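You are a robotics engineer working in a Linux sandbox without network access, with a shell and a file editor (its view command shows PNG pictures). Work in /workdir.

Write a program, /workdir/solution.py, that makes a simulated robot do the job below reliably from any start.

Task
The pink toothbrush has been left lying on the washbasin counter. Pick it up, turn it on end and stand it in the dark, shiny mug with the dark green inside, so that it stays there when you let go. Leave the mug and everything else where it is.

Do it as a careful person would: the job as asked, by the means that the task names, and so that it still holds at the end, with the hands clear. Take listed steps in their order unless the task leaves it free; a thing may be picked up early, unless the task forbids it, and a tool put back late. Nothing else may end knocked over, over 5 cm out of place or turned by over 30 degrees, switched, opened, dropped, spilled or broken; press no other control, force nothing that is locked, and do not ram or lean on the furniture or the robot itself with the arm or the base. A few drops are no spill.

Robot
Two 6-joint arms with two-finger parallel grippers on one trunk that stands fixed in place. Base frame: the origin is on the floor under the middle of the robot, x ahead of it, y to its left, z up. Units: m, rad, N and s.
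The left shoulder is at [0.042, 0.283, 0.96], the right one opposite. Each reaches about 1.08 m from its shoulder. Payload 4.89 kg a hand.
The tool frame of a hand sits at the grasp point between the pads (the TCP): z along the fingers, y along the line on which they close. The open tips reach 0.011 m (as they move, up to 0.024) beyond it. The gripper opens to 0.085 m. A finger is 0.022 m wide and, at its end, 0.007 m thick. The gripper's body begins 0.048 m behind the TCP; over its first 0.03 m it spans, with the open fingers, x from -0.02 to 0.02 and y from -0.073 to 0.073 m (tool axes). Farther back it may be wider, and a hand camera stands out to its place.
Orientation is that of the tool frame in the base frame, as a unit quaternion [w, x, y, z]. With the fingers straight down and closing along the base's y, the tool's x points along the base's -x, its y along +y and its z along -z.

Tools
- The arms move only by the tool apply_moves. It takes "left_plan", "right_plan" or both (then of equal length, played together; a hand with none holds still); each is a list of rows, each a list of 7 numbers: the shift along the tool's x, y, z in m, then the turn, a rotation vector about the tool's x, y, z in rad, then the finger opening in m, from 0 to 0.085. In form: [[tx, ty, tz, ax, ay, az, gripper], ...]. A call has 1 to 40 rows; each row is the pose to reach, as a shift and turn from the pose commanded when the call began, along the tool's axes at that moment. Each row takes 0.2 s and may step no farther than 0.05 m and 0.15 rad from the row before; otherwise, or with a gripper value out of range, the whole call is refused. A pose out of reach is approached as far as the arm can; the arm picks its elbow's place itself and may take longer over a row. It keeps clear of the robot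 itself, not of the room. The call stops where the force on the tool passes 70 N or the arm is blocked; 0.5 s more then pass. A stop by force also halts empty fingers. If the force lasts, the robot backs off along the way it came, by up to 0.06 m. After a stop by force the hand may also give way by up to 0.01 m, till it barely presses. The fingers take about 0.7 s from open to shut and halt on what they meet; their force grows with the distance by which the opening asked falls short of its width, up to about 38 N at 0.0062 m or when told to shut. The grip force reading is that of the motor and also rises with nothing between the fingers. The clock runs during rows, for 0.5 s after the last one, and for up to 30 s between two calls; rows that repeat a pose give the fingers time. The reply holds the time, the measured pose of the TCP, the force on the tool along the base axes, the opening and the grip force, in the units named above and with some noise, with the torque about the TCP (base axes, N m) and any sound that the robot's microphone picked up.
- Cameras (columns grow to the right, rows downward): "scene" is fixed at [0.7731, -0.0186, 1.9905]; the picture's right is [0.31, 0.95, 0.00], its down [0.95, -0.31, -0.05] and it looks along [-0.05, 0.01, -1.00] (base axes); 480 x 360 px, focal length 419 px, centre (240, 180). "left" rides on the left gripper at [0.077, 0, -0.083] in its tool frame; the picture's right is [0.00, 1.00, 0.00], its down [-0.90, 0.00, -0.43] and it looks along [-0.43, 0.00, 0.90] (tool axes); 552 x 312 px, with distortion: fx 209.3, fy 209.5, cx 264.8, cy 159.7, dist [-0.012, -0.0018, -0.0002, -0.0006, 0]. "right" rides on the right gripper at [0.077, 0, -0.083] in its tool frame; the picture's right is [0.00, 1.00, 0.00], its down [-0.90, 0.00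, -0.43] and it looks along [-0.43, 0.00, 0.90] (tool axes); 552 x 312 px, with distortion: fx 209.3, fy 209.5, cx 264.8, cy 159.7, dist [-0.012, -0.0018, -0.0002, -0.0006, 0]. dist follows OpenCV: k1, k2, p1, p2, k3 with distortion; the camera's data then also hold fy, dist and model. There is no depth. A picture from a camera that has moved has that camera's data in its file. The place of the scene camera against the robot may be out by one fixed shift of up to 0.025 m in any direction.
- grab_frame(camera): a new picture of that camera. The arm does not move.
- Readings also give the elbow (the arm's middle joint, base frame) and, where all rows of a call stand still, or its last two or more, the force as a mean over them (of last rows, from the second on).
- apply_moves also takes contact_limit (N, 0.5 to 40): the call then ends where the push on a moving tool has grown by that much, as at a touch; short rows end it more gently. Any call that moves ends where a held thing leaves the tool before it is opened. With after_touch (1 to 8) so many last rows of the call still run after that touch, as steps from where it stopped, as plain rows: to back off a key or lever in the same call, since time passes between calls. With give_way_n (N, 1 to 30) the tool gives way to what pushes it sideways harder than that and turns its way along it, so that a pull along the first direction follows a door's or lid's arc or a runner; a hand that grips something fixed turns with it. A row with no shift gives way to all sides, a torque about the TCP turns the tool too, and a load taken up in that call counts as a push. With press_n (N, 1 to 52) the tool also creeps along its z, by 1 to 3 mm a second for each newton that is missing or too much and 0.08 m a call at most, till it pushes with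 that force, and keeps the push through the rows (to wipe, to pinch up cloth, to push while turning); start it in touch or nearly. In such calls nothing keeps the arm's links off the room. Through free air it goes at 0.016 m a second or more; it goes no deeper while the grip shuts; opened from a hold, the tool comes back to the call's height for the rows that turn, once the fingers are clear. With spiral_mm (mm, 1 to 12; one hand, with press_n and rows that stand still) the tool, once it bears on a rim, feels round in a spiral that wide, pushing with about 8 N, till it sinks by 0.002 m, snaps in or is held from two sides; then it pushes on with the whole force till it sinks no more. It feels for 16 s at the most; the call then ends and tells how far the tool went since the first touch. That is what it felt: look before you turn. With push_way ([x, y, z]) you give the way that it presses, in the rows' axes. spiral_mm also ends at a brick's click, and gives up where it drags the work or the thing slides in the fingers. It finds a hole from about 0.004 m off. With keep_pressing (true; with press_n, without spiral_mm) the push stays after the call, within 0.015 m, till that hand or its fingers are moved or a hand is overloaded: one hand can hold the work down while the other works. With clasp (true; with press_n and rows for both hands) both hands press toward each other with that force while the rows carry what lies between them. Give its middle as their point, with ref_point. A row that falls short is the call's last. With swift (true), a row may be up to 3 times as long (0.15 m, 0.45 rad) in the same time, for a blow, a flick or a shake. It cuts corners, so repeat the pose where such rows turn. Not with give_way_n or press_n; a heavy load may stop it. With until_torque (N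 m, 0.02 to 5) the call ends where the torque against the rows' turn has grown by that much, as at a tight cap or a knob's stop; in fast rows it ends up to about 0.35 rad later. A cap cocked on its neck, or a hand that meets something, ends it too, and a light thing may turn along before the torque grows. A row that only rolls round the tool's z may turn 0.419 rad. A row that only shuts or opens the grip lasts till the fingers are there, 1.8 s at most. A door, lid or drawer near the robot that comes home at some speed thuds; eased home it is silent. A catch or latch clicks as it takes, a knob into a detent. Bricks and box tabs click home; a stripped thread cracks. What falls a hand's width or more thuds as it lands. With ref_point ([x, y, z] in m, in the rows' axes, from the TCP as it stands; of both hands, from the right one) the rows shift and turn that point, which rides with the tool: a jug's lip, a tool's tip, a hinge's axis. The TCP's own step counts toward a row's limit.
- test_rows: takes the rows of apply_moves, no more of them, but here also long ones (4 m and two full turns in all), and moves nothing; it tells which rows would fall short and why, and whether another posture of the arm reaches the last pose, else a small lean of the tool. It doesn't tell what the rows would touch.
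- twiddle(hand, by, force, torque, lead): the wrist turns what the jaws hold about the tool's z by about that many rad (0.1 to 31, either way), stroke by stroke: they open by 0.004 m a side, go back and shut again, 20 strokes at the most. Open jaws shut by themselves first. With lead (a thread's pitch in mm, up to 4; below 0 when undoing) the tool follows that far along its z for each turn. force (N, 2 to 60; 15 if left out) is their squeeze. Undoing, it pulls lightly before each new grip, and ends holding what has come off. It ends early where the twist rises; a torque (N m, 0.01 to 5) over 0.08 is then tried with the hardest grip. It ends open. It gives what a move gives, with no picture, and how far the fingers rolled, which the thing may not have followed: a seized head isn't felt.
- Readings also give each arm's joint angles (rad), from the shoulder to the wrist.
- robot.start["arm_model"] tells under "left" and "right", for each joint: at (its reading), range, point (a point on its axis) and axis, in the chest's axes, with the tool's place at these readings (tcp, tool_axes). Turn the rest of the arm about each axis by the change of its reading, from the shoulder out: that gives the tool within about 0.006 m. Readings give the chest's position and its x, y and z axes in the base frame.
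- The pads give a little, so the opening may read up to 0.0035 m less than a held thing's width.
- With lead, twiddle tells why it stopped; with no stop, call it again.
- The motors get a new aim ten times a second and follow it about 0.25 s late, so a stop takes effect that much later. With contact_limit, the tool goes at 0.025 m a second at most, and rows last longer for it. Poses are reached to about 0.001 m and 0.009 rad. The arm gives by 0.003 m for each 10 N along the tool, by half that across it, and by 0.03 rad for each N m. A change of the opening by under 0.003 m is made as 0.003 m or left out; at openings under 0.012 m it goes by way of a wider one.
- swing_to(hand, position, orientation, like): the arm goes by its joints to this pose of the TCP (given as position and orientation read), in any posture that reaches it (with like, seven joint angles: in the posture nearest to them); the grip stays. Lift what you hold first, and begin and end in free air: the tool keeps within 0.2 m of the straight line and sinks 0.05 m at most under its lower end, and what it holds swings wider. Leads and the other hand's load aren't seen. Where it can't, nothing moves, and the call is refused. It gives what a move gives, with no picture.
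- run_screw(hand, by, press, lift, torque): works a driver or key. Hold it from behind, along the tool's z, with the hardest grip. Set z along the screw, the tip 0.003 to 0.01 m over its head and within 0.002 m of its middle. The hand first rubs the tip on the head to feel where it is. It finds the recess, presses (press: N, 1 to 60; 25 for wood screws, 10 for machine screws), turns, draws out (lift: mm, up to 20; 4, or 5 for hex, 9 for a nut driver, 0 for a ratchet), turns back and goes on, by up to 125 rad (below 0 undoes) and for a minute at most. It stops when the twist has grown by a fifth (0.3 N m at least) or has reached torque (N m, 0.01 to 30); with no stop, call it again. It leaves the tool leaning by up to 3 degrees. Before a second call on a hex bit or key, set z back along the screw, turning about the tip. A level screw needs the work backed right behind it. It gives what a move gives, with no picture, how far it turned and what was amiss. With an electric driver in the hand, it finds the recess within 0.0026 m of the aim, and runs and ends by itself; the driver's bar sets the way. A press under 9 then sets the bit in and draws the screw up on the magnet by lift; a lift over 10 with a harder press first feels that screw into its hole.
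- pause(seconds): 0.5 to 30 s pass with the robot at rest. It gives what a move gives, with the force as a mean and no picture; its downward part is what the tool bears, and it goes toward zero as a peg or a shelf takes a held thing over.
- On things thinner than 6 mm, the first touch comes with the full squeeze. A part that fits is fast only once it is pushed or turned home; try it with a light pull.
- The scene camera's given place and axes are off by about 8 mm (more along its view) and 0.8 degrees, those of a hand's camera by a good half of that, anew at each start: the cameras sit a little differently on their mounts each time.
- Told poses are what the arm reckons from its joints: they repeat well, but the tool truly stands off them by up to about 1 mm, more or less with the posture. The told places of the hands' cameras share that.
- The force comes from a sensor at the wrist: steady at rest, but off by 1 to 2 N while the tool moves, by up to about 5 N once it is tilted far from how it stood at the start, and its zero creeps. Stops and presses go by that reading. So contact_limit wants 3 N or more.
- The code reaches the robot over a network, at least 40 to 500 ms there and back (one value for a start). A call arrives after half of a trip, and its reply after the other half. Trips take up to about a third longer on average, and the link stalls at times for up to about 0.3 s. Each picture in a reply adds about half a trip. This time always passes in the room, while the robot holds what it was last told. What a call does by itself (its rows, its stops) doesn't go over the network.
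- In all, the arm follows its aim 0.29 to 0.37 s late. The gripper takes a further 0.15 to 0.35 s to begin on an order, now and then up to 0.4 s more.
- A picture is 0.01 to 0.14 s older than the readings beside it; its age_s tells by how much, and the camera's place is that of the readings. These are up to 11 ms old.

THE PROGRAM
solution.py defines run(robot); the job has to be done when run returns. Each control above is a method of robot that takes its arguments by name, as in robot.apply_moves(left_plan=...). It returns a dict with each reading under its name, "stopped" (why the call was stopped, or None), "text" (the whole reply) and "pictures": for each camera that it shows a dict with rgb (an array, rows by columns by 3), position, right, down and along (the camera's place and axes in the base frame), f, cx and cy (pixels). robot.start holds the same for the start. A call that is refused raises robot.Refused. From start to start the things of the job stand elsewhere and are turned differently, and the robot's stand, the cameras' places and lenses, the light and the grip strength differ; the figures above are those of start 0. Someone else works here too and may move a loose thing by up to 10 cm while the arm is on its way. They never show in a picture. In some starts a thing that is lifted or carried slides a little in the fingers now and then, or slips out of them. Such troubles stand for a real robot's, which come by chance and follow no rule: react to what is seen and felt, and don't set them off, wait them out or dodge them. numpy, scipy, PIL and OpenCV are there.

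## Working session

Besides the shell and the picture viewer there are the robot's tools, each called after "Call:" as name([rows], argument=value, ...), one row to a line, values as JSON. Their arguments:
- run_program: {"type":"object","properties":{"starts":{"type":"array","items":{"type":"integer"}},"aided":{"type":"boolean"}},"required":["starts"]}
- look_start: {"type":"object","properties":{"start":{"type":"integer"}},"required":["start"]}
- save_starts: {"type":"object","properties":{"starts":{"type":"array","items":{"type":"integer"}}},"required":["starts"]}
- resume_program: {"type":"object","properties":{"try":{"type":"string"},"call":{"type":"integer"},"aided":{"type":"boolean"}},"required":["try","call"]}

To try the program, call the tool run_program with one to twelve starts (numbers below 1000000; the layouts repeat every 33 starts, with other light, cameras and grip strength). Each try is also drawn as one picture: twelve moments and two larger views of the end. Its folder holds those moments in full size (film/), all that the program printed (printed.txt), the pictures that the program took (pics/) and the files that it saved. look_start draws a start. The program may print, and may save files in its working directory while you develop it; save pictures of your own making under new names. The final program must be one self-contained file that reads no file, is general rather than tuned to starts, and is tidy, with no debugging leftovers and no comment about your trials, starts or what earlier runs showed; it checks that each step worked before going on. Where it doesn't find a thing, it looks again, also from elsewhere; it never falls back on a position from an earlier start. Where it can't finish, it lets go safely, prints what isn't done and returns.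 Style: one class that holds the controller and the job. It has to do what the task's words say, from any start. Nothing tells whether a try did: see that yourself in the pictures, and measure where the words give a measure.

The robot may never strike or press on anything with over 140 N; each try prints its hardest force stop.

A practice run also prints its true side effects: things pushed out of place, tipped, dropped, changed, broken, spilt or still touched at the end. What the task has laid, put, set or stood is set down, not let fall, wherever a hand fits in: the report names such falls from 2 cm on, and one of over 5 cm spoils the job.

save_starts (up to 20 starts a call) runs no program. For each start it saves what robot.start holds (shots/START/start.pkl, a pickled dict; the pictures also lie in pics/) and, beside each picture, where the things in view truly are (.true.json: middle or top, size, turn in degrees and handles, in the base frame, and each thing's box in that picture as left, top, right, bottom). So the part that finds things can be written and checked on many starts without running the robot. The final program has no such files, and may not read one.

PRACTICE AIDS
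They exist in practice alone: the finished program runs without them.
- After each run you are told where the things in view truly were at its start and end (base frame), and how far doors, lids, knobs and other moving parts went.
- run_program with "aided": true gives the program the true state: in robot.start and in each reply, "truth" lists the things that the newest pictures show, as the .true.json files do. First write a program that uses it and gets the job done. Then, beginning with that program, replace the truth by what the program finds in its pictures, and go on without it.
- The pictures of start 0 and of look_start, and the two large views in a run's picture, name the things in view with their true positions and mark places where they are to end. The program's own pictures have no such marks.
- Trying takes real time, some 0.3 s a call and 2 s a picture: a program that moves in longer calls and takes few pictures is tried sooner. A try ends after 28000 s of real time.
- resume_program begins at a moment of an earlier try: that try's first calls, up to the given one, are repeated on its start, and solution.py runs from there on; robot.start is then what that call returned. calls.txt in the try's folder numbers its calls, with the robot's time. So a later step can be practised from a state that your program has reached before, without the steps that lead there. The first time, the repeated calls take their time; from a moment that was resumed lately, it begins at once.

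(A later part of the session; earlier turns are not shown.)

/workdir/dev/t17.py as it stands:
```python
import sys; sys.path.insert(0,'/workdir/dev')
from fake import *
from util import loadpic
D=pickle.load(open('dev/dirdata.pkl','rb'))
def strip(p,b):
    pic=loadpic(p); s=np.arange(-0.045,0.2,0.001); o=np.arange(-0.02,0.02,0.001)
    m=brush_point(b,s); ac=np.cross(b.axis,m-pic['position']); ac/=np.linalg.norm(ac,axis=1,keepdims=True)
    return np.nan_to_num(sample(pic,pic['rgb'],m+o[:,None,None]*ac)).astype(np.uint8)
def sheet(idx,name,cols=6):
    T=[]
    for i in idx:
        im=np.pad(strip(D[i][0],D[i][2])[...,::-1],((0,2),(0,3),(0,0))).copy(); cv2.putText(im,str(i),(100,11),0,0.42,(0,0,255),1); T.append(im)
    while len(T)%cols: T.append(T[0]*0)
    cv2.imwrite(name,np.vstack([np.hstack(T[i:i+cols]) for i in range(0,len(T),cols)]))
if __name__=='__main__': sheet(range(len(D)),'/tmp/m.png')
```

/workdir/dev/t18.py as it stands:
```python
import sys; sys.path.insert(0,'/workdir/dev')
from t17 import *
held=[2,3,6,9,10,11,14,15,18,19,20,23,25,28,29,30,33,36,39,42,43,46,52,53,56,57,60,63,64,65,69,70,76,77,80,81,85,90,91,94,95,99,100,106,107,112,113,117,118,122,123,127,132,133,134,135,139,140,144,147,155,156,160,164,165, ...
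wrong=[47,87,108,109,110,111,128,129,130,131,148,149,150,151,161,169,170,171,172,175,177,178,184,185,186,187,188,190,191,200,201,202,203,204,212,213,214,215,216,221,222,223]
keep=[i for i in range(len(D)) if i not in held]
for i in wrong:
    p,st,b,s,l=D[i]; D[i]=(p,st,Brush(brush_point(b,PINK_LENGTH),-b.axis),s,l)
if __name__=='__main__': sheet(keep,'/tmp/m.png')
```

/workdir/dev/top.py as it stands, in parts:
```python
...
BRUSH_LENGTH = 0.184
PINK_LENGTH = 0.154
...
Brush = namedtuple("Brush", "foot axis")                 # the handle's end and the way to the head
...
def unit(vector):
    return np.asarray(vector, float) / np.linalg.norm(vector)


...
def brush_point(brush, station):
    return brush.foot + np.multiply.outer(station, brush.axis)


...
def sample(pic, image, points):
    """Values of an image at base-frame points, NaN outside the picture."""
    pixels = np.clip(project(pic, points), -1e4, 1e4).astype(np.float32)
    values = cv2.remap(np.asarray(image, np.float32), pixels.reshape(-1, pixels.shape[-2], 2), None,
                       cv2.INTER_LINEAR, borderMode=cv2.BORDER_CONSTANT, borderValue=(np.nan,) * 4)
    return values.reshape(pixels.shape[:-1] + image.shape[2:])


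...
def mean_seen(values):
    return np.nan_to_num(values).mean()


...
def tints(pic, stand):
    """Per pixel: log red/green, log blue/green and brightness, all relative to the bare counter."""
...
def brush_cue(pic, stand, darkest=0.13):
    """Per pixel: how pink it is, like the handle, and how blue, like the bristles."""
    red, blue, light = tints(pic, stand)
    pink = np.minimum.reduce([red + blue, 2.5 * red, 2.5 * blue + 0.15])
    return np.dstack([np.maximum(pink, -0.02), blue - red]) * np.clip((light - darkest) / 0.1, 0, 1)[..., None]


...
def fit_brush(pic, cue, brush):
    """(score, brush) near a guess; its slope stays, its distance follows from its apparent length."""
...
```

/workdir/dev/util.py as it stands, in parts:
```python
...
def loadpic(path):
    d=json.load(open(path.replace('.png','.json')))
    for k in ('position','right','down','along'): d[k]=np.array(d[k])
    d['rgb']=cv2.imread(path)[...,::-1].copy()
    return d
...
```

View /tmp/m.png

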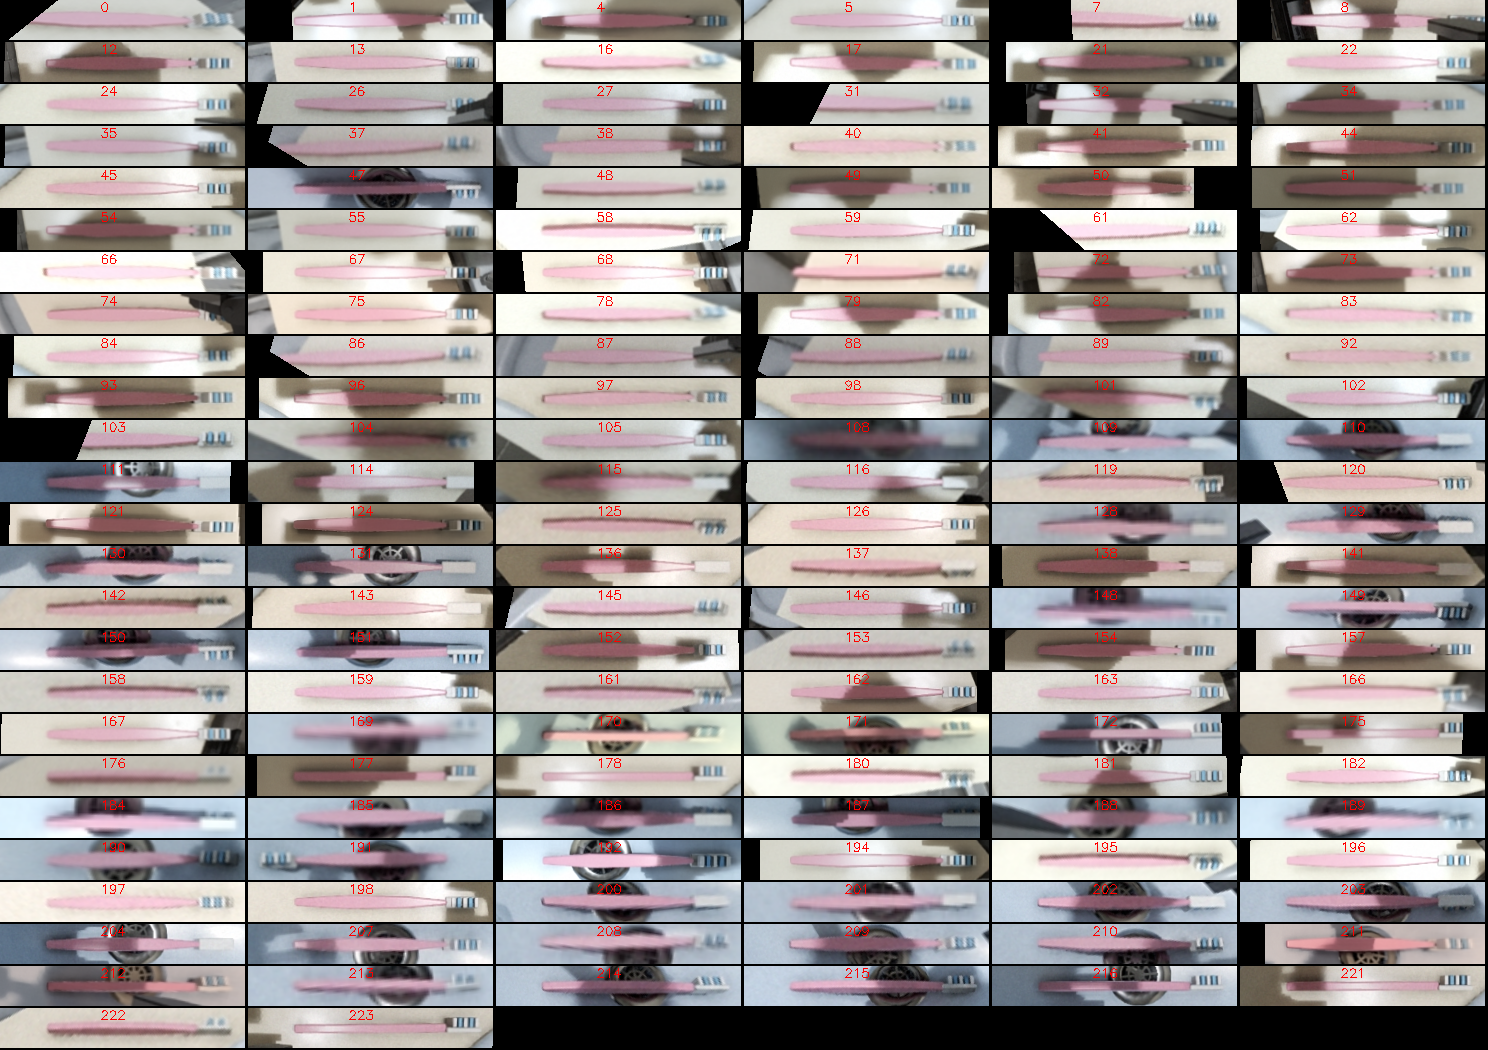

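```bash
cd /workdir && sed -i 's/190,191,200/190,200/' dev/t18.py && cat > dev/t19.py <<'E'
import sys; sys.path.insert(0,'/workdir/dev')
from t18 import *
def head(pic,img,b,sc,off=(-0.004,0,0.004),side=(0.011,0.014),dead=0):
    s=np.arange(PINK_LENGTH+0.004,BRUSH_LENGTH,0.002); m=brush_point(b,s)
    ac=unit(np.cross(b.axis,m[0]-pic['position']))
    best=0
    for c in off:
        lanes=lambda os: sample(pic,img,m+(c+np.array(os))[:,None,None]*ac)
        core=lanes([-0.003,0,0.003]); L,R=lanes(side).mean(0),lanes([-x for x in side]).mean(0)
        d=core-np.clip(core,np.minimum(L,R),np.maximum(L,R))
        best=max(best,mean_seen(np.tanh(np.maximum(np.linalg.norm(d/sc,axis=-1)-dead,0))))
    return best
import os
if not os.path.exists('/tmp/fits.pkl'):
    F=[]
    for i in keep:
        p,st,b,_,_=D[i]; pic=loadpic(p); cue=brush_cue(pic,st)
        f=[fit_brush(pic,cue,x) for x in (b,Brush(brush_point(b,PINK_LENGTH),-b.axis))]
        r,bl,li=tints(pic,st); w=np.clip((li-0.13)/0.1,0,1)
        F.append((i,pic,np.dstack([(bl-r)*w,np.log(li)]),f))
    pickle.dump(F,open('/tmp/fits.pkl','wb'))
F=pickle.load(open('/tmp/fits.pkl','rb'))
hd=np.array([f[0][0]-f[1][0] for _,_,_,f in F]); I=np.array([x[0] for x in F])
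print('handle only: wrong',[(int(i),round(float(h),2)) for i,h in zip(I,hd) if h<0])
for sc in ([0.08,100],[0.08,0.3],[0.05,0.3],[0.12,0.3],[0.08,0.15],[0.08,0.6],[0.15,1]):
  for dead in (0,0.3):
    H=np.array([[head(pic,img,x[1],np.array(sc),dead=dead) for x in f] for _,pic,img,f in F]); d=H[:,0]-H[:,1]
    tot=d+2*hd
    print(sc,dead,'head',[(int(I[k]),round(float(d[k]),2)) for k in np.argsort(d)[:7]],'| +2h',[(int(I[k]),round(float(tot[k]),2)) for k in np.argsort(tot)[:7]])
E
python3 dev/t19.py
```

```text
handle only: wrong [(26, -0.0), (27, -0.0), (34, -0.0), (35, -0.01), (38, -0.01), (44, -0.0), (54, -0.0), (55, -0.01), (67, -0.02), (68, -0.01), (74, -0.0), (83, -0.0), (89, -0.01), (98, -0.01), (102, -0.0), (104, -0.0), (114, -0.0), (115, -0.0), (116, -0.0), (124, -0.0), (128, -0.02), (129, -0.0), (131, -0.04), (137, -0.0), (141, -0.01), (151, -0.0), (158, -0.0), (161, -0.0), (169, -0.01), (170, -0.0), (177, -0.0), (178, -0.01), (190, -0.0), (201, -0.0), (208, -0.01), (212, -0.0), (213, -0.0), (215, -0.0), (216, -0.0), (221, -0.0), (223, -0.0)]
[0.08, 100] 0 head [(207, -0.15), (204, -0.09), (50, -0.04), (188, 0.02), (111, 0.05), (171, 0.1), (41, 0.12)] | +2h [(207, -0.14), (204, -0.08), (50, -0.04), (188, 0.03), (111, 0.06), (171, 0.11), (169, 0.13)]
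[0.08, 100] 0.3 head [(204, -0.01), (50, 0.0), (111, 0.0), (207, 0.01), (169, 0.01), (8, 0.03), (188, 0.08)] | +2h [(169, -0.01), (204, -0.0), (50, 0.0), (207, 0.01), (111, 0.02), (188, 0.09), (171, 0.1)]
[0.08, 0.3] 0 head [(188, -0.26), (207, -0.21), (204, -0.11), (50, -0.04), (111, 0.05), (8, 0.19), (41, 0.22)] | +2h [(188, -0.25), (207, -0.2), (204, -0.11), (50, -0.04), (111, 0.07), (171, 0.24), (41, 0.24)]
[0.08, 0.3] 0.3 head [(188, -0.31), (207, -0.16), (204, -0.01), (50, 0.0), (111, 0.0), (169, 0.06), (8, 0.08)] | +2h [(188, -0.3), (207, -0.15), (204, -0.01), (50, 0.0), (111, 0.02), (169, 0.05), (171, 0.13)]
[0.05, 0.3] 0 head [(207, -0.26), (188, -0.19), (204, -0.15), (50, -0.07), (111, 0.08), (41, 0.22), (171, 0.25)] | +2h [(207, -0.26), (188, -0.18), (204, -0.15), (50, -0.06), (111, 0.1), (41, 0.24), (171, 0.26)]
[0.05, 0.3] 0.3 head [(207, -0.24), (188, -0.22), (204, -0.04), (50, -0.0), (111, 0.02), (8, 0.12), (169, 0.12)] | +2h [(207, -0.24), (188, -0.21), (204, -0.03), (50, 0.0), (111, 0.04), (169, 0.11), (171, 0.15)]
[0.12, 0.3] 0 head [(188, -0.37), (207, -0.19), (204, -0.09), (50, -0.03), (111, 0.03), (8, 0.15), (171, 0.21)] | +2h [(188, -0.36), (207, -0.19), (204, -0.08), (50, -0.02), (111, 0.05), (171, 0.22), (41, 0.23)]
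[0.12, 0.3] 0.3 head [(188, -0.47), (207, -0.14), (111, 0.0), (50, 0.0), (204, 0.0), (169, 0.05), (8, 0.07)] | +2h [(188, -0.46), (207, -0.14), (50, 0.0), (204, 0.0), (111, 0.02), (169, 0.03), (213, 0.12)]
[0.08, 0.15] 0 head [(188, -0.33), (207, -0.26), (204, -0.14), (50, -0.04), (111, 0.05), (8, 0.2), (41, 0.21)] | +2h [(188, -0.32), (207, -0.26), (204, -0.14), (50, -0.04), (111, 0.07), (41, 0.23), (62, 0.28)]
[0.08, 0.15] 0.3 head [(188, -0.43), (207, -0.27), (204, -0.02), (50, 0.0), (111, 0.01), (8, 0.1), (41, 0.2)] | +2h [(188, -0.42), (207, -0.27), (204, -0.02), (50, 0.0), (111, 0.02), (8, 0.19), (41, 0.21)]
[0.08, 0.6] 0 head [(207, -0.16), (188, -0.12), (204, -0.1), (50, -0.04), (111, 0.05), (171, 0.15), (8, 0.17)] | +2h [(207, -0.15), (188, -0.11), (204, -0.09), (50, -0.04), (111, 0.07), (171, 0.16), (169, 0.17)]
[0.08, 0.6] 0.3 head [(188, -0.08), (207, -0.05), (204, -0.01), (50, 0.0), (111, 0.0), (169, 0.01), (8, 0.05)] | +2h [(188, -0.07), (207, -0.05), (169, -0.01), (204, -0.0), (50, 0.0), (111, 0.02), (171, 0.11)]
[0.15, 1] 0 head [(188, -0.07), (204, -0.05), (207, -0.05), (50, -0.02), (111, 0.03), (171, 0.09), (8, 0.1)] | +2h [(188, -0.06), (204, -0.05), (207, -0.05), (50, -0.02), (111, 0.05), (169, 0.09), (171, 0.1)]
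[0.15, 1] 0.3 head [(188, -0.0), (50, 0.0), (111, 0.0), (169, 0.0), (204, 0.0), (8, 0.01), (213, 0.02)] | +2h [(169, -0.02), (50, 0.0), (204, 0.0), (188, 0.01), (213, 0.02), (111, 0.02), (148, 0.05)]
```

```bash
cd /workdir && cat > /tmp/d.py <<'E'
import sys; sys.path.insert(0,'/workdir/dev')
from t18 import *
F=pickle.load(open('/tmp/fits.pkl','rb')); T=[]
for i,pic,img,f in F:
    if i in (204,111,207,188,171,41):
        print(i,D[i][0],[round(x[0],2) for x in f])
        T.append(np.vstack([np.hstack([strip(D[i][0],x[1])[...,::-1] for x in f])]))
cv2.imwrite('/tmp/m.png',cv2.resize(np.vstack(T),None,fx=2.5,fy=2.5))
E
python3 /tmp/d.py
```

```text
41 runs/006_start3/pics/009_left.png [np.float64(0.99), np.float64(0.98)]
111 runs/009_start11/pics/070_right.png [np.float64(0.94), np.float64(0.94)]
171 runs/009_start25/pics/047_right.png [np.float64(0.93), np.float64(0.92)]
188 runs/009_start5/pics/072_right.png [np.float64(0.98), np.float64(0.97)]
204 runs/009_start9/pics/042_left.png [np.float64(0.97), np.float64(0.97)]
207 runs/009_start9/pics/056_left.png [np.float64(0.99), np.float64(0.99)]
```

View /tmp/m.png

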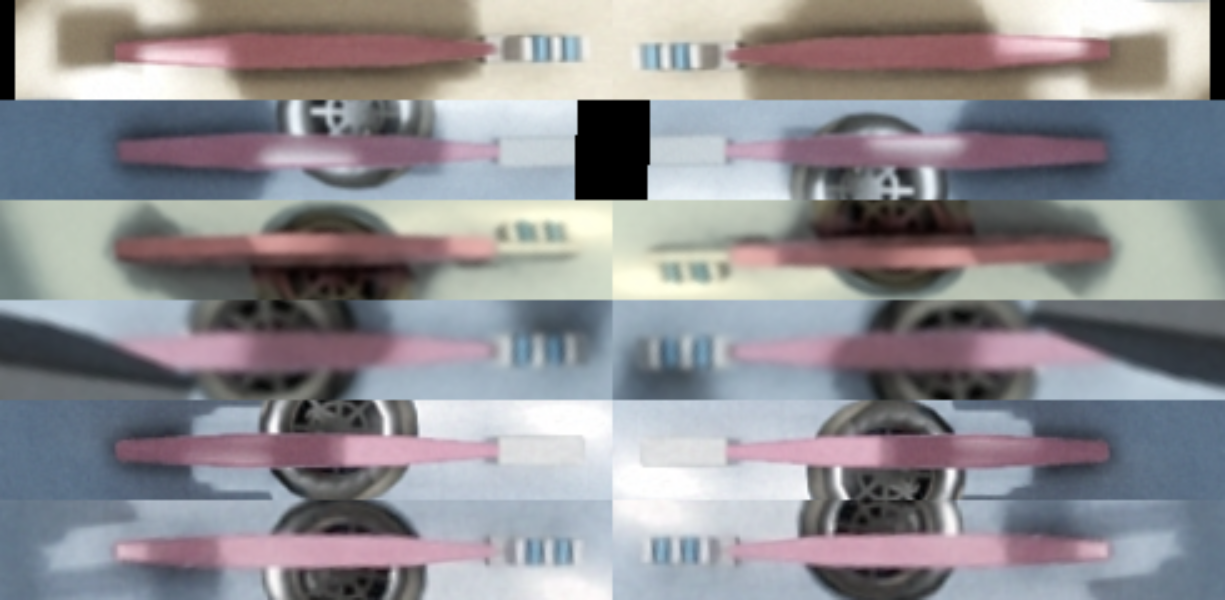

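```bash
cd /workdir && cat > dev/t20.py <<'E'
import sys; sys.path.insert(0,'/workdir/dev')
from t18 import *
F=pickle.load(open('/tmp/fits.pkl','rb')); I=np.array([x[0] for x in F])
def patch(pic,img,b,s,o):
    m=brush_point(b,s); ac=unit(np.cross(b.axis,m[0]-pic['position']))
    return sample(pic,img,m+o[:,None,None]*ac)
def taper(pic,pink,b):
    P=np.nan_to_num(patch(pic,pink,b,np.linspace(0.006,PINK_LENGTH-0.006,48),np.arange(-0.012,0.0121,0.0005)))
    P=np.maximum(P,0)
    w=np.clip(P/np.maximum(P.max(0),0.05)*2-0.5,0,1).sum(0)+1
    return np.median(np.log(w/w[::-1])[:18])
def head(pic,img,b,sc):
    P=patch(pic,img,b,np.arange(PINK_LENGTH+0.004,BRUSH_LENGTH,0.002),np.arange(-0.016,0.0161,0.002))
    a,c,d=P[:-12],P[6:-6],P[12:]
    r=np.nan_to_num(np.tanh(np.linalg.norm((c-np.clip(c,np.minimum(a,d),np.maximum(a,d)))/sc,axis=-1)))
    return r.mean(1).max()
def stripes(pic,img,b,sc):
    P=patch(pic,img,b,np.arange(PINK_LENGTH+0.002,BRUSH_LENGTH+0.006,0.001),np.arange(-0.008,0.0081,0.002))[...,0]
    r=np.nan_to_num(P[:,4:-4]-np.maximum(P[:,:-8],P[:,8:]))
    return np.tanh(np.maximum(r,0)/sc).mean(1).max()
T=np.array([taper(pic,brush_cue(pic,D[i][1])[...,0],f[0][1]) for i,pic,img,f in F])
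show=lambda d,n=9:[(int(I[k]),round(float(d[k]),2)) for k in np.argsort(d)[:n]]
print('taper',show(T,22),np.percentile(T,[25,50,75]))
St=np.array([stripes(pic,img,f[0][1],0.1)-stripes(pic,img,f[1][1],0.1) for _,pic,img,f in F]); print('stripes',show(St,22),np.percentile(St,[25,50,75]))
for sc in ([0.08,100],[0.08,0.6],[0.08,0.3],[0.15,0.6]):
    d=np.array([head(pic,img,f[0][1],np.array(sc))-head(pic,img,f[1][1],np.array(sc)) for _,pic,img,f in F])
    print(sc,show(d))
    for k in (1,2): print('    taper',k,show(d+k*np.clip(T,-0.3,0.3)))
    print('    +str',show(d+St+2*np.clip(T,-0.3,0.3)))
print('str+taper',show(St+np.clip(T,-0.3,0.3)))
E
python3 dev/t20.py
```

```text
taper [(213, -0.67), (8, -0.45), (128, -0.38), (169, -0.38), (208, -0.3), (201, -0.27), (1, -0.25), (32, -0.24), (215, -0.2), (129, -0.12), (101, -0.11), (115, -0.1), (47, -0.09), (149, -0.08), (214, -0.08), (210, -0.06), (207, -0.05), (221, -0.03), (203, -0.02), (170, -0.02), (130, -0.01), (178, -0.0)] [0.051 0.101 0.166]
stripes [(204, -0.03), (114, -0.03), (111, -0.02), (138, -0.02), (109, -0.01), (108, -0.01), (136, -0.01), (131, -0.0), (128, -0.0), (50, -0.0), (143, -0.0), (201, 0.0), (200, 0.0), (116, 0.01), (141, 0.01), (169, 0.02), (202, 0.02), (115, 0.03), (148, 0.03), (184, 0.04), (8, 0.04), (176, 0.04)] [0.122 0.196 0.237]
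[0.08, 100] [(207, -0.14), (204, -0.08), (188, -0.04), (50, -0.01), (111, 0.09), (171, 0.12), (41, 0.13), (8, 0.19), (169, 0.23)]
    taper 1 [(207, -0.19), (8, -0.11), (169, -0.07), (204, 0.09), (213, 0.1), (171, 0.12), (50, 0.13), (41, 0.22), (32, 0.22)]
    taper 2 [(8, -0.41), (169, -0.37), (207, -0.24), (213, -0.2), (208, -0.03), (32, -0.02), (171, 0.13), (128, 0.17), (201, 0.23)]
    +str [(8, -0.37), (169, -0.35), (213, -0.13), (207, -0.04), (208, 0.05), (32, 0.1), (128, 0.17), (204, 0.23), (201, 0.23)]
[0.08, 0.6] [(207, -0.16), (188, -0.11), (204, -0.09), (50, -0.01), (111, 0.09), (8, 0.19), (41, 0.22), (171, 0.24), (169, 0.24)]
    taper 1 [(207, -0.21), (8, -0.11), (169, -0.06), (204, 0.08), (213, 0.1), (50, 0.13), (188, 0.19), (32, 0.22), (171, 0.25)]
    taper 2 [(8, -0.41), (169, -0.36), (207, -0.26), (213, -0.2), (208, -0.02), (32, -0.02), (128, 0.18), (201, 0.23), (204, 0.25)]
    +str [(8, -0.37), (169, -0.34), (213, -0.13), (207, -0.05), (208, 0.06), (32, 0.1), (128, 0.17), (204, 0.22), (201, 0.23)]
[0.08, 0.3] [(188, -0.27), (207, -0.21), (204, -0.1), (50, -0.02), (111, 0.07), (8, 0.19), (41, 0.24), (169, 0.28), (170, 0.28)]
    taper 1 [(207, -0.26), (8, -0.11), (169, -0.02), (188, 0.03), (204, 0.07), (213, 0.12), (50, 0.13), (32, 0.22), (170, 0.26)]
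    taper 2 [(8, -0.41), (169, -0.32), (207, -0.31), (213, -0.18), (32, -0.02), (208, 0.02), (128, 0.19), (101, 0.22), (201, 0.23)]
    +str [(8, -0.37), (169, -0.3), (207, -0.11), (213, -0.11), (208, 0.1), (32, 0.1), (128, 0.19), (204, 0.21), (201, 0.23)]
[0.15, 0.6] [(188, -0.24), (207, -0.07), (204, -0.05), (50, -0.01), (111, 0.04), (8, 0.11), (169, 0.15), (170, 0.19), (171, 0.21)]
    taper 1 [(8, -0.19), (169, -0.15), (207, -0.12), (213, -0.06), (188, 0.06), (208, 0.1), (204, 0.11), (32, 0.12), (50, 0.14)]
    taper 2 [(8, -0.49), (169, -0.45), (213, -0.36), (208, -0.2), (207, -0.17), (32, -0.12), (128, -0.03), (201, -0.02), (170, 0.15)]
    +str [(8, -0.45), (169, -0.43), (213, -0.29), (208, -0.11), (128, -0.03), (201, -0.02), (32, 0.0), (207, 0.03), (170, 0.24)]
str+taper [(128, -0.3), (169, -0.28), (201, -0.27), (8, -0.26), (213, -0.23), (208, -0.22), (32, -0.12), (115, -0.06), (1, -0.03)]
```

```bash
cd /workdir && for s in 21 11 16 5; do echo == $s; grep -v '^send\|^mug\|^hand stand\|^rough\|^sighting\|^confirm' runs/009_start$s/log.txt | sed 's/np.float64//g; s/array//g; s/Brush//g; s/\([0-9]\.[0-9][0-9][0-9]\)[0-9]*/\1/g' | cut -c1-150 | awk '/^rows/{printf "%s; ",$0; next}{print}' | cut -c1-260; done
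```

```text
== 21
brush 1.154 0.232 (foot=([ 0.475, -0.276,  0.848]), axis=([0.932, 0.360, 0.    ]))
grip left Grip(station=0.128, pitch=(0.523), roll=0.0, skew=(0.104), camera_side=1)
close 1.155 0.219 0.006 (foot=([ 0.473, -0.276 ,  0.842 ]), axis=([0.932, 0.362 , 0.    ]))
touch at 0.000
rows [ 21 239] [ 20.668 256.941]; rows [ 21 235] [ 20.621 256.950]; DROP 0.996 [-0.059 -0.076  0.960]
SETBACK the brush has slipped out of the fingers
brush 0.779 0.074 (foot=([ 0.828 , -0.189,  0.706]), axis=([0.746, 0.665, 0.    ]))
crossed (foot=([ 0.822, -0.175,  0.733]), axis=([ 0.777,  0.619, -0.107]))
grip left Grip(station=0.08, pitch=(0.0), roll=(-0.349), skew=0.0, camera_side=1)
close 0.771 0.169 0.003 (foot=([ 0.822, -0.173,  0.733]), axis=([ 0.772,  0.625, -0.105]))
touch at 0.007
rows [ 52 292] [ 52.636 281.273]; rows [ 53 292] [ 52.645 281.271]; rows [ 66 312] [ 52.676  281.254]; rows [ 65 312] [ 52.676 281.270]; brush 1.111 0.227 (foot=([ 0.514, -0.300,  0.842]), axis=([ 0.996, -0.080,  0.    ]))
grip right Grip(station=0.08, pitch=(0.0), roll=(0.0), skew=0.0, camera_side=1)
close 1.178 0.252 0.009 (foot=([ 0.521 , -0.294,  0.842 ]), axis=([ 0.996, -0.084,  0.    ]))
touch at 0.001
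rows [ 41 279] [ 52.650 281.241]; rows [ 41 279] [ 52.634  281.268]; rows [ 42 278] [ 52.698 281.217 ]; rows [ 41 278] [ 52.667 281.278]; brush 1.116 0.154 (foot=([ 0.699, -0.362,  0.843]), axis=([-0.910,  0.413,  0.    ]))
grip left Grip(station=0.128, pitch=(0.610), roll=0.0, skew=(0.0), camera_side=1)
close 1.142 0.195 0.008 (foot=([ 0.698, -0.355,  0.842 ]), axis=([-0.912,  0.409,  0.    ]))
SETBACK something is in the fingers' way
brush 0.972 0.027 (foot=([ 0.492, -0.288,  0.843]), axis=([ 0.905, -0.424,  0.    ]))
grip right Grip(station=0.08, pitch=(0.0), roll=(0.0), skew=0.0, camera_side=1)
close 1.177 0.196 0.155 (foot=([ 0.632, -0.350,  0.842 ]), axis=([-0.906,  0.422,  0.    ]))
grip left Grip(station=0.128, pitch=(0.610), roll=0.0, skew=(0.0), camera_side=1)
close 1.159 0.207 0.005 (foot=([ 0.630, -0.346 ,  0.842 ]), axis=([-0.914,  0.403,  0.    ]))
touch at 0.000
rows [ 31 243] [ 31.213 256.426]; rows [ 30 253] [ 31.228 256.382]; rows [ 31 255] [ 31.218 256.412]; rows [ 31 254] [ 31.230 256.406]; foot at [1.083 0.164 0.006]
standing 0.488 [0.006  0.002 0.    ] 0.999
== 11
brush 1.073 0.192 (foot=([ 0.235, -0.576,  0.854]), axis=([0.465, 0.885 , 0.    ]))
grip right Grip(station=0.128, pitch=(0.523), roll=0.0, skew=(0.0), camera_side=1)
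close 1.141 0.229 0.010 (foot=([ 0.235, -0.579,  0.842 ]), axis=([0.425, 0.905 , 0.    ]))
touch at 0.001
SETBACK the fingers did not close on the brush
brush 1.154 0.377 (foot=([ 0.250, -0.661,  0.854]), axis=([0.501, 0.864, 0.    ]))
grip right Grip(station=0.128, pitch=(0.610), roll=0.0, skew=(0.0), camera_side=1)
close 1.118 0.171 0.006 (foot=([ 0.245, -0.668 ,  0.842 ]), axis=([0.502 , 0.864, 0.    ]))
touch at 0.001
rows [ 35 252] [ 31.214 256.410]; rows [ 35 243] [ 31.245 256.424]; DROP 1.546 [-0.104  0.132  1.041]
SETBACK the brush has slipped out of the fingers
brush 0.962 0.186 (foot=([ 0.689, -0.593,  0.708]), axis=([-0.999,  0.036 ,  0.    ]))
crossed (foot=([ 0.698, -0.595,  0.723]), axis=([-0.999,  0.042, -0.001]))
grip right Grip(station=0.11, pitch=(0.261), roll=(0.0), skew=0.0, camera_side=1)
close 0.945 0.172 0.005 (foot=([ 0.696, -0.590,  0.723]), axis=([-0.999,  0.035, -0.001]))
touch at 0.006
rows [ 19 275] [ 20.160 276.383]; rows [ 20 276] [ 20.194 276.325]; rows [ 20 273] [ 20.215 276.350]; rows [ 19 274] [ 20.195 276.364]; brush 1.121 0.167 (foot=([ 0.250, -0.554,  0.830]), axis=([0.648, 0.761, 0.    ]))
grip right Grip(station=0.128, pitch=(0.523), roll=0.0, skew=(0.0), camera_side=1)
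close 1.086 0.123 0.007 (foot=([ 0.265, -0.555 ,  0.842 ]), axis=([0.651 , 0.759, 0.    ]))
touch at 0.001
rows [ 26 254] [ 19.686 255.763]; rows [ 27 248] [ 19.696 255.783]; rows [ 27 255] [ 19.664  255.774]; rows [ 26 255] [ 19.681  255.792]; foot at [ 0.978 -0.547  0.003]
standing 0.593 [ 0.010 -0.001  0.    ] 0.998
== 16
brush 1.121 0.356 (foot=([ 0.657, -0.157,  0.838]), axis=([-0.745,  0.666,  0.    ]))
grip left Grip(station=0.128, pitch=(0.610), roll=0.0, skew=(-0.104), camera_side=1)
close 1.187 0.199 0.061 (foot=([ 0.661, -0.215,  0.842 ]), axis=([-0.752,  0.658,  0.    ]))
grip right Grip(station=0.08, pitch=(0.0), roll=(0.0), skew=0.0, camera_side=1)
close 1.126 0.368 0.006 (foot=([ 0.654, -0.215,  0.842 ]), axis=([-0.735,  0.677,  0.    ]))
touch at 0.001
rows [ 50 286] [ 52.652 281.254]; rows [ 49 287] [ 52.672 281.243]; rows [ 49 286] [ 52.668 281.240]; rows [ 49 286] [ 52.690 281.226]; brush 1.150 0.197 (foot=([ 0.632, -0.176,  0.837]), axis=([-0.998,  0.06  ,  0.    ]))
grip left Grip(station=0.128, pitch=(0.610), roll=0.0, skew=(0.0), camera_side=1)
close 1.121 0.203 0.008 (foot=([ 0.642 , -0.176,  0.842 ]), axis=([-0.997,  0.065,  0.    ]))
touch at 0.001
rows [ 34 255] [ 31.225  256.446]; rows [ 34 255] [ 31.222 256.445 ]; DROP 1.484 [-0.104  0.109  1.010]
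SETBACK the brush has slipped out of the fingers
brush 0.886 0.166 (foot=([ 0.808, -0.052,  0.700]), axis=([0.671, 0.741, 0.    ]))
crossed (foot=([ 0.810, -0.051,  0.719]), axis=([ 0.673,  0.738, -0.038 ]))
grip left Grip(station=0.08, pitch=(0.261), roll=(-0.174), skew=0.0, camera_side=1)
close 0.831 0.228 0.005 (foot=([ 0.811, -0.056,  0.719]), axis=([ 0.671,  0.740, -0.036]))
touch at 0.003
rows [ 81 299] [ 79.440 312.    ]; rows [ 81 299] [ 79.448 312.    ]; rows [ 79 300] [ 79.447 312.    ]; rows [ 79 300] [ 79.441 312.    ]; brush 1.079 0.113 (foot=([ 0.471, -0.167,  0.834]), axis=([ 0.994, -0.103,  0.    ]))
grip left Grip(station=0.08, pitch=(0.0), roll=(0.0), skew=0.0, camera_side=1)
close 1.126 0.155 0.004 (foot=([ 0.475, -0.166,  0.842 ]), axis=([ 0.996, -0.079,  0.    ]))
touch at 0.001
rows [ 55 281] [ 52.655  281.271]; rows [ 55 282] [ 52.648 281.234]; rows [ 55 282] [ 52.674 281.242]; rows [ 55 283] [ 52.660 281.255]; brush 1.075 0.121 (foot=([ 0.631, -0.170,  0.846]), axis=([-0.999 ,  0.044,  0.    ]))
grip left Grip(station=0.128, pitch=(0.610), roll=0.0, skew=(0.0), camera_side=1)
close 1.027 0.081 0.010 (foot=([ 0.639, -0.177,  0.842 ]), axis=([-0.997,  0.072,  0.    ]))
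touch at 0.001
rows [ 35 258] [ 31.258 256.417]; rows [ 35 259] [ 31.200 256.447]; rows [ 36 259] [ 31.189  256.440]; rows [0 0] [ 31.170 256.431]; foot at [0.981 0.336 0.002]
standing 0.628 [ 0.007 -0.002  0.    ] 0.995
== 5
brush 0.970 0.009 (foot=([ 0.536, -0.251,  0.853 ]), axis=([ 0.840, -0.541,  0.    ]))
grip right Grip(station=0.08, pitch=(0.0), roll=(0.0), skew=0.0, camera_side=1)
close 1.123 0.171 0.156 (foot=([ 0.670, -0.339,  0.842 ]), axis=([-0.850,  0.525,  0.    ]))
grip left Grip(station=0.128, pitch=(0.610), roll=0.0, skew=(0.104), camera_side=1)
close 1.121 0.177 0.002 (foot=([ 0.669, -0.341,  0.842 ]), axis=([-0.847,  0.530,  0.    ]))
touch at 0.002
rows [ 28 249] [ 32.059 257.655]; rows [ 28 246] [ 32.068  257.640]; DROP 1.091 [-0.061  -0.038  0.967]
SETBACK the brush has slipped out of the fingers
brush 0.722 0.132 (foot=([ 0.819, -0.118,  0.711]), axis=([0.725, 0.688, 0.    ]))
crossed (foot=([ 0.818, -0.107,  0.732]), axis=([ 0.758,  0.637, -0.138]))
grip right Grip(station=0.08, pitch=(0.0), roll=(-0.349), skew=0.0, camera_side=1)
close 0.846 0.170 0.003 (foot=([ 0.821, -0.108,  0.731]), axis=([ 0.753,  0.644, -0.130]))
touch at 0.004
rows [ 42 289] [ 52.671 281.282]; rows [ 52 300] [ 52.665 281.252]; SETBACK the brush has slipped out of the fingers
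brush 0.905 0.065 (foot=([0.908, 0.001, 0.725]), axis=([-0.547, -0.836,  0.    ]))
crossed (foot=([0.918 , 0.002, 0.709]), axis=([-0.589, -0.792,  0.159 ]))
grip left Grip(station=0.11, pitch=(0.523), roll=(0.174), skew=0.0, camera_side=1)
close 0.989 0.163 0.003 (foot=([ 0.917, -0.001 ,  0.710]), axis=([-0.599, -0.786,  0.147]))
rows [ 25 310] [ 44.889 286.117]; REFIT (foot=([0.086, 0.    , 0.075]), axis=([-0.866, -0.   , -0.5  ])) (foot=([0.096, 0.    , 0.065 ]), axis=([-0.924,  0.    , -0.381]))
rows [ 28 310] [ 44.895 286.053]; REFIT (foot=([0.086, 0.    , 0.075]), axis=([-0.866, -0.   , -0.5  ])) (foot=([0.094, 0.    , 0.064]), axis=([-0.923,  0.    , -0.383]))
rows [ 23 306] [ 44.917 286.099]; REFIT (foot=([0.086, 0.    , 0.075]), axis=([-0.866, -0.   , -0.5  ])) (foot=([0.097, 0.    , 0.065]), axis=([-0.923,  0.    , -0.383]))
rows [ 23 306] [ 44.893 286.09  ]; REFIT (foot=([0.086, 0.    , 0.075]), axis=([-0.866, -0.   , -0.5  ])) (foot=([0.097, 0.    , 0.065]), axis=([-0.923,  0.    , -0.383]))
brush 1.124 0.161 (foot=([ 0.657, -0.219,  0.850]), axis=([-0.994,  0.103,  0.    ]))
grip left Grip(station=0.128, pitch=(0.610), roll=0.0, skew=(0.0), camera_side=1)
close 1.065 0.184 0.007 (foot=([ 0.661, -0.222,  0.842 ]), axis=([-0.994,  0.101,  0.    ]))
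touch at 0.002
rows [ 27 267] [ 31.236 256.406]; rows [ 27 267] [ 31.238 256.41  ]; rows [ 26 264] [ 31.221 256.426]; rows [ 22 261] [ 31.213 256.403]; foot at [1.085 0.235 0.007]
standing 0.553 [-0.001 -0.001  0.    ] 0.993
```

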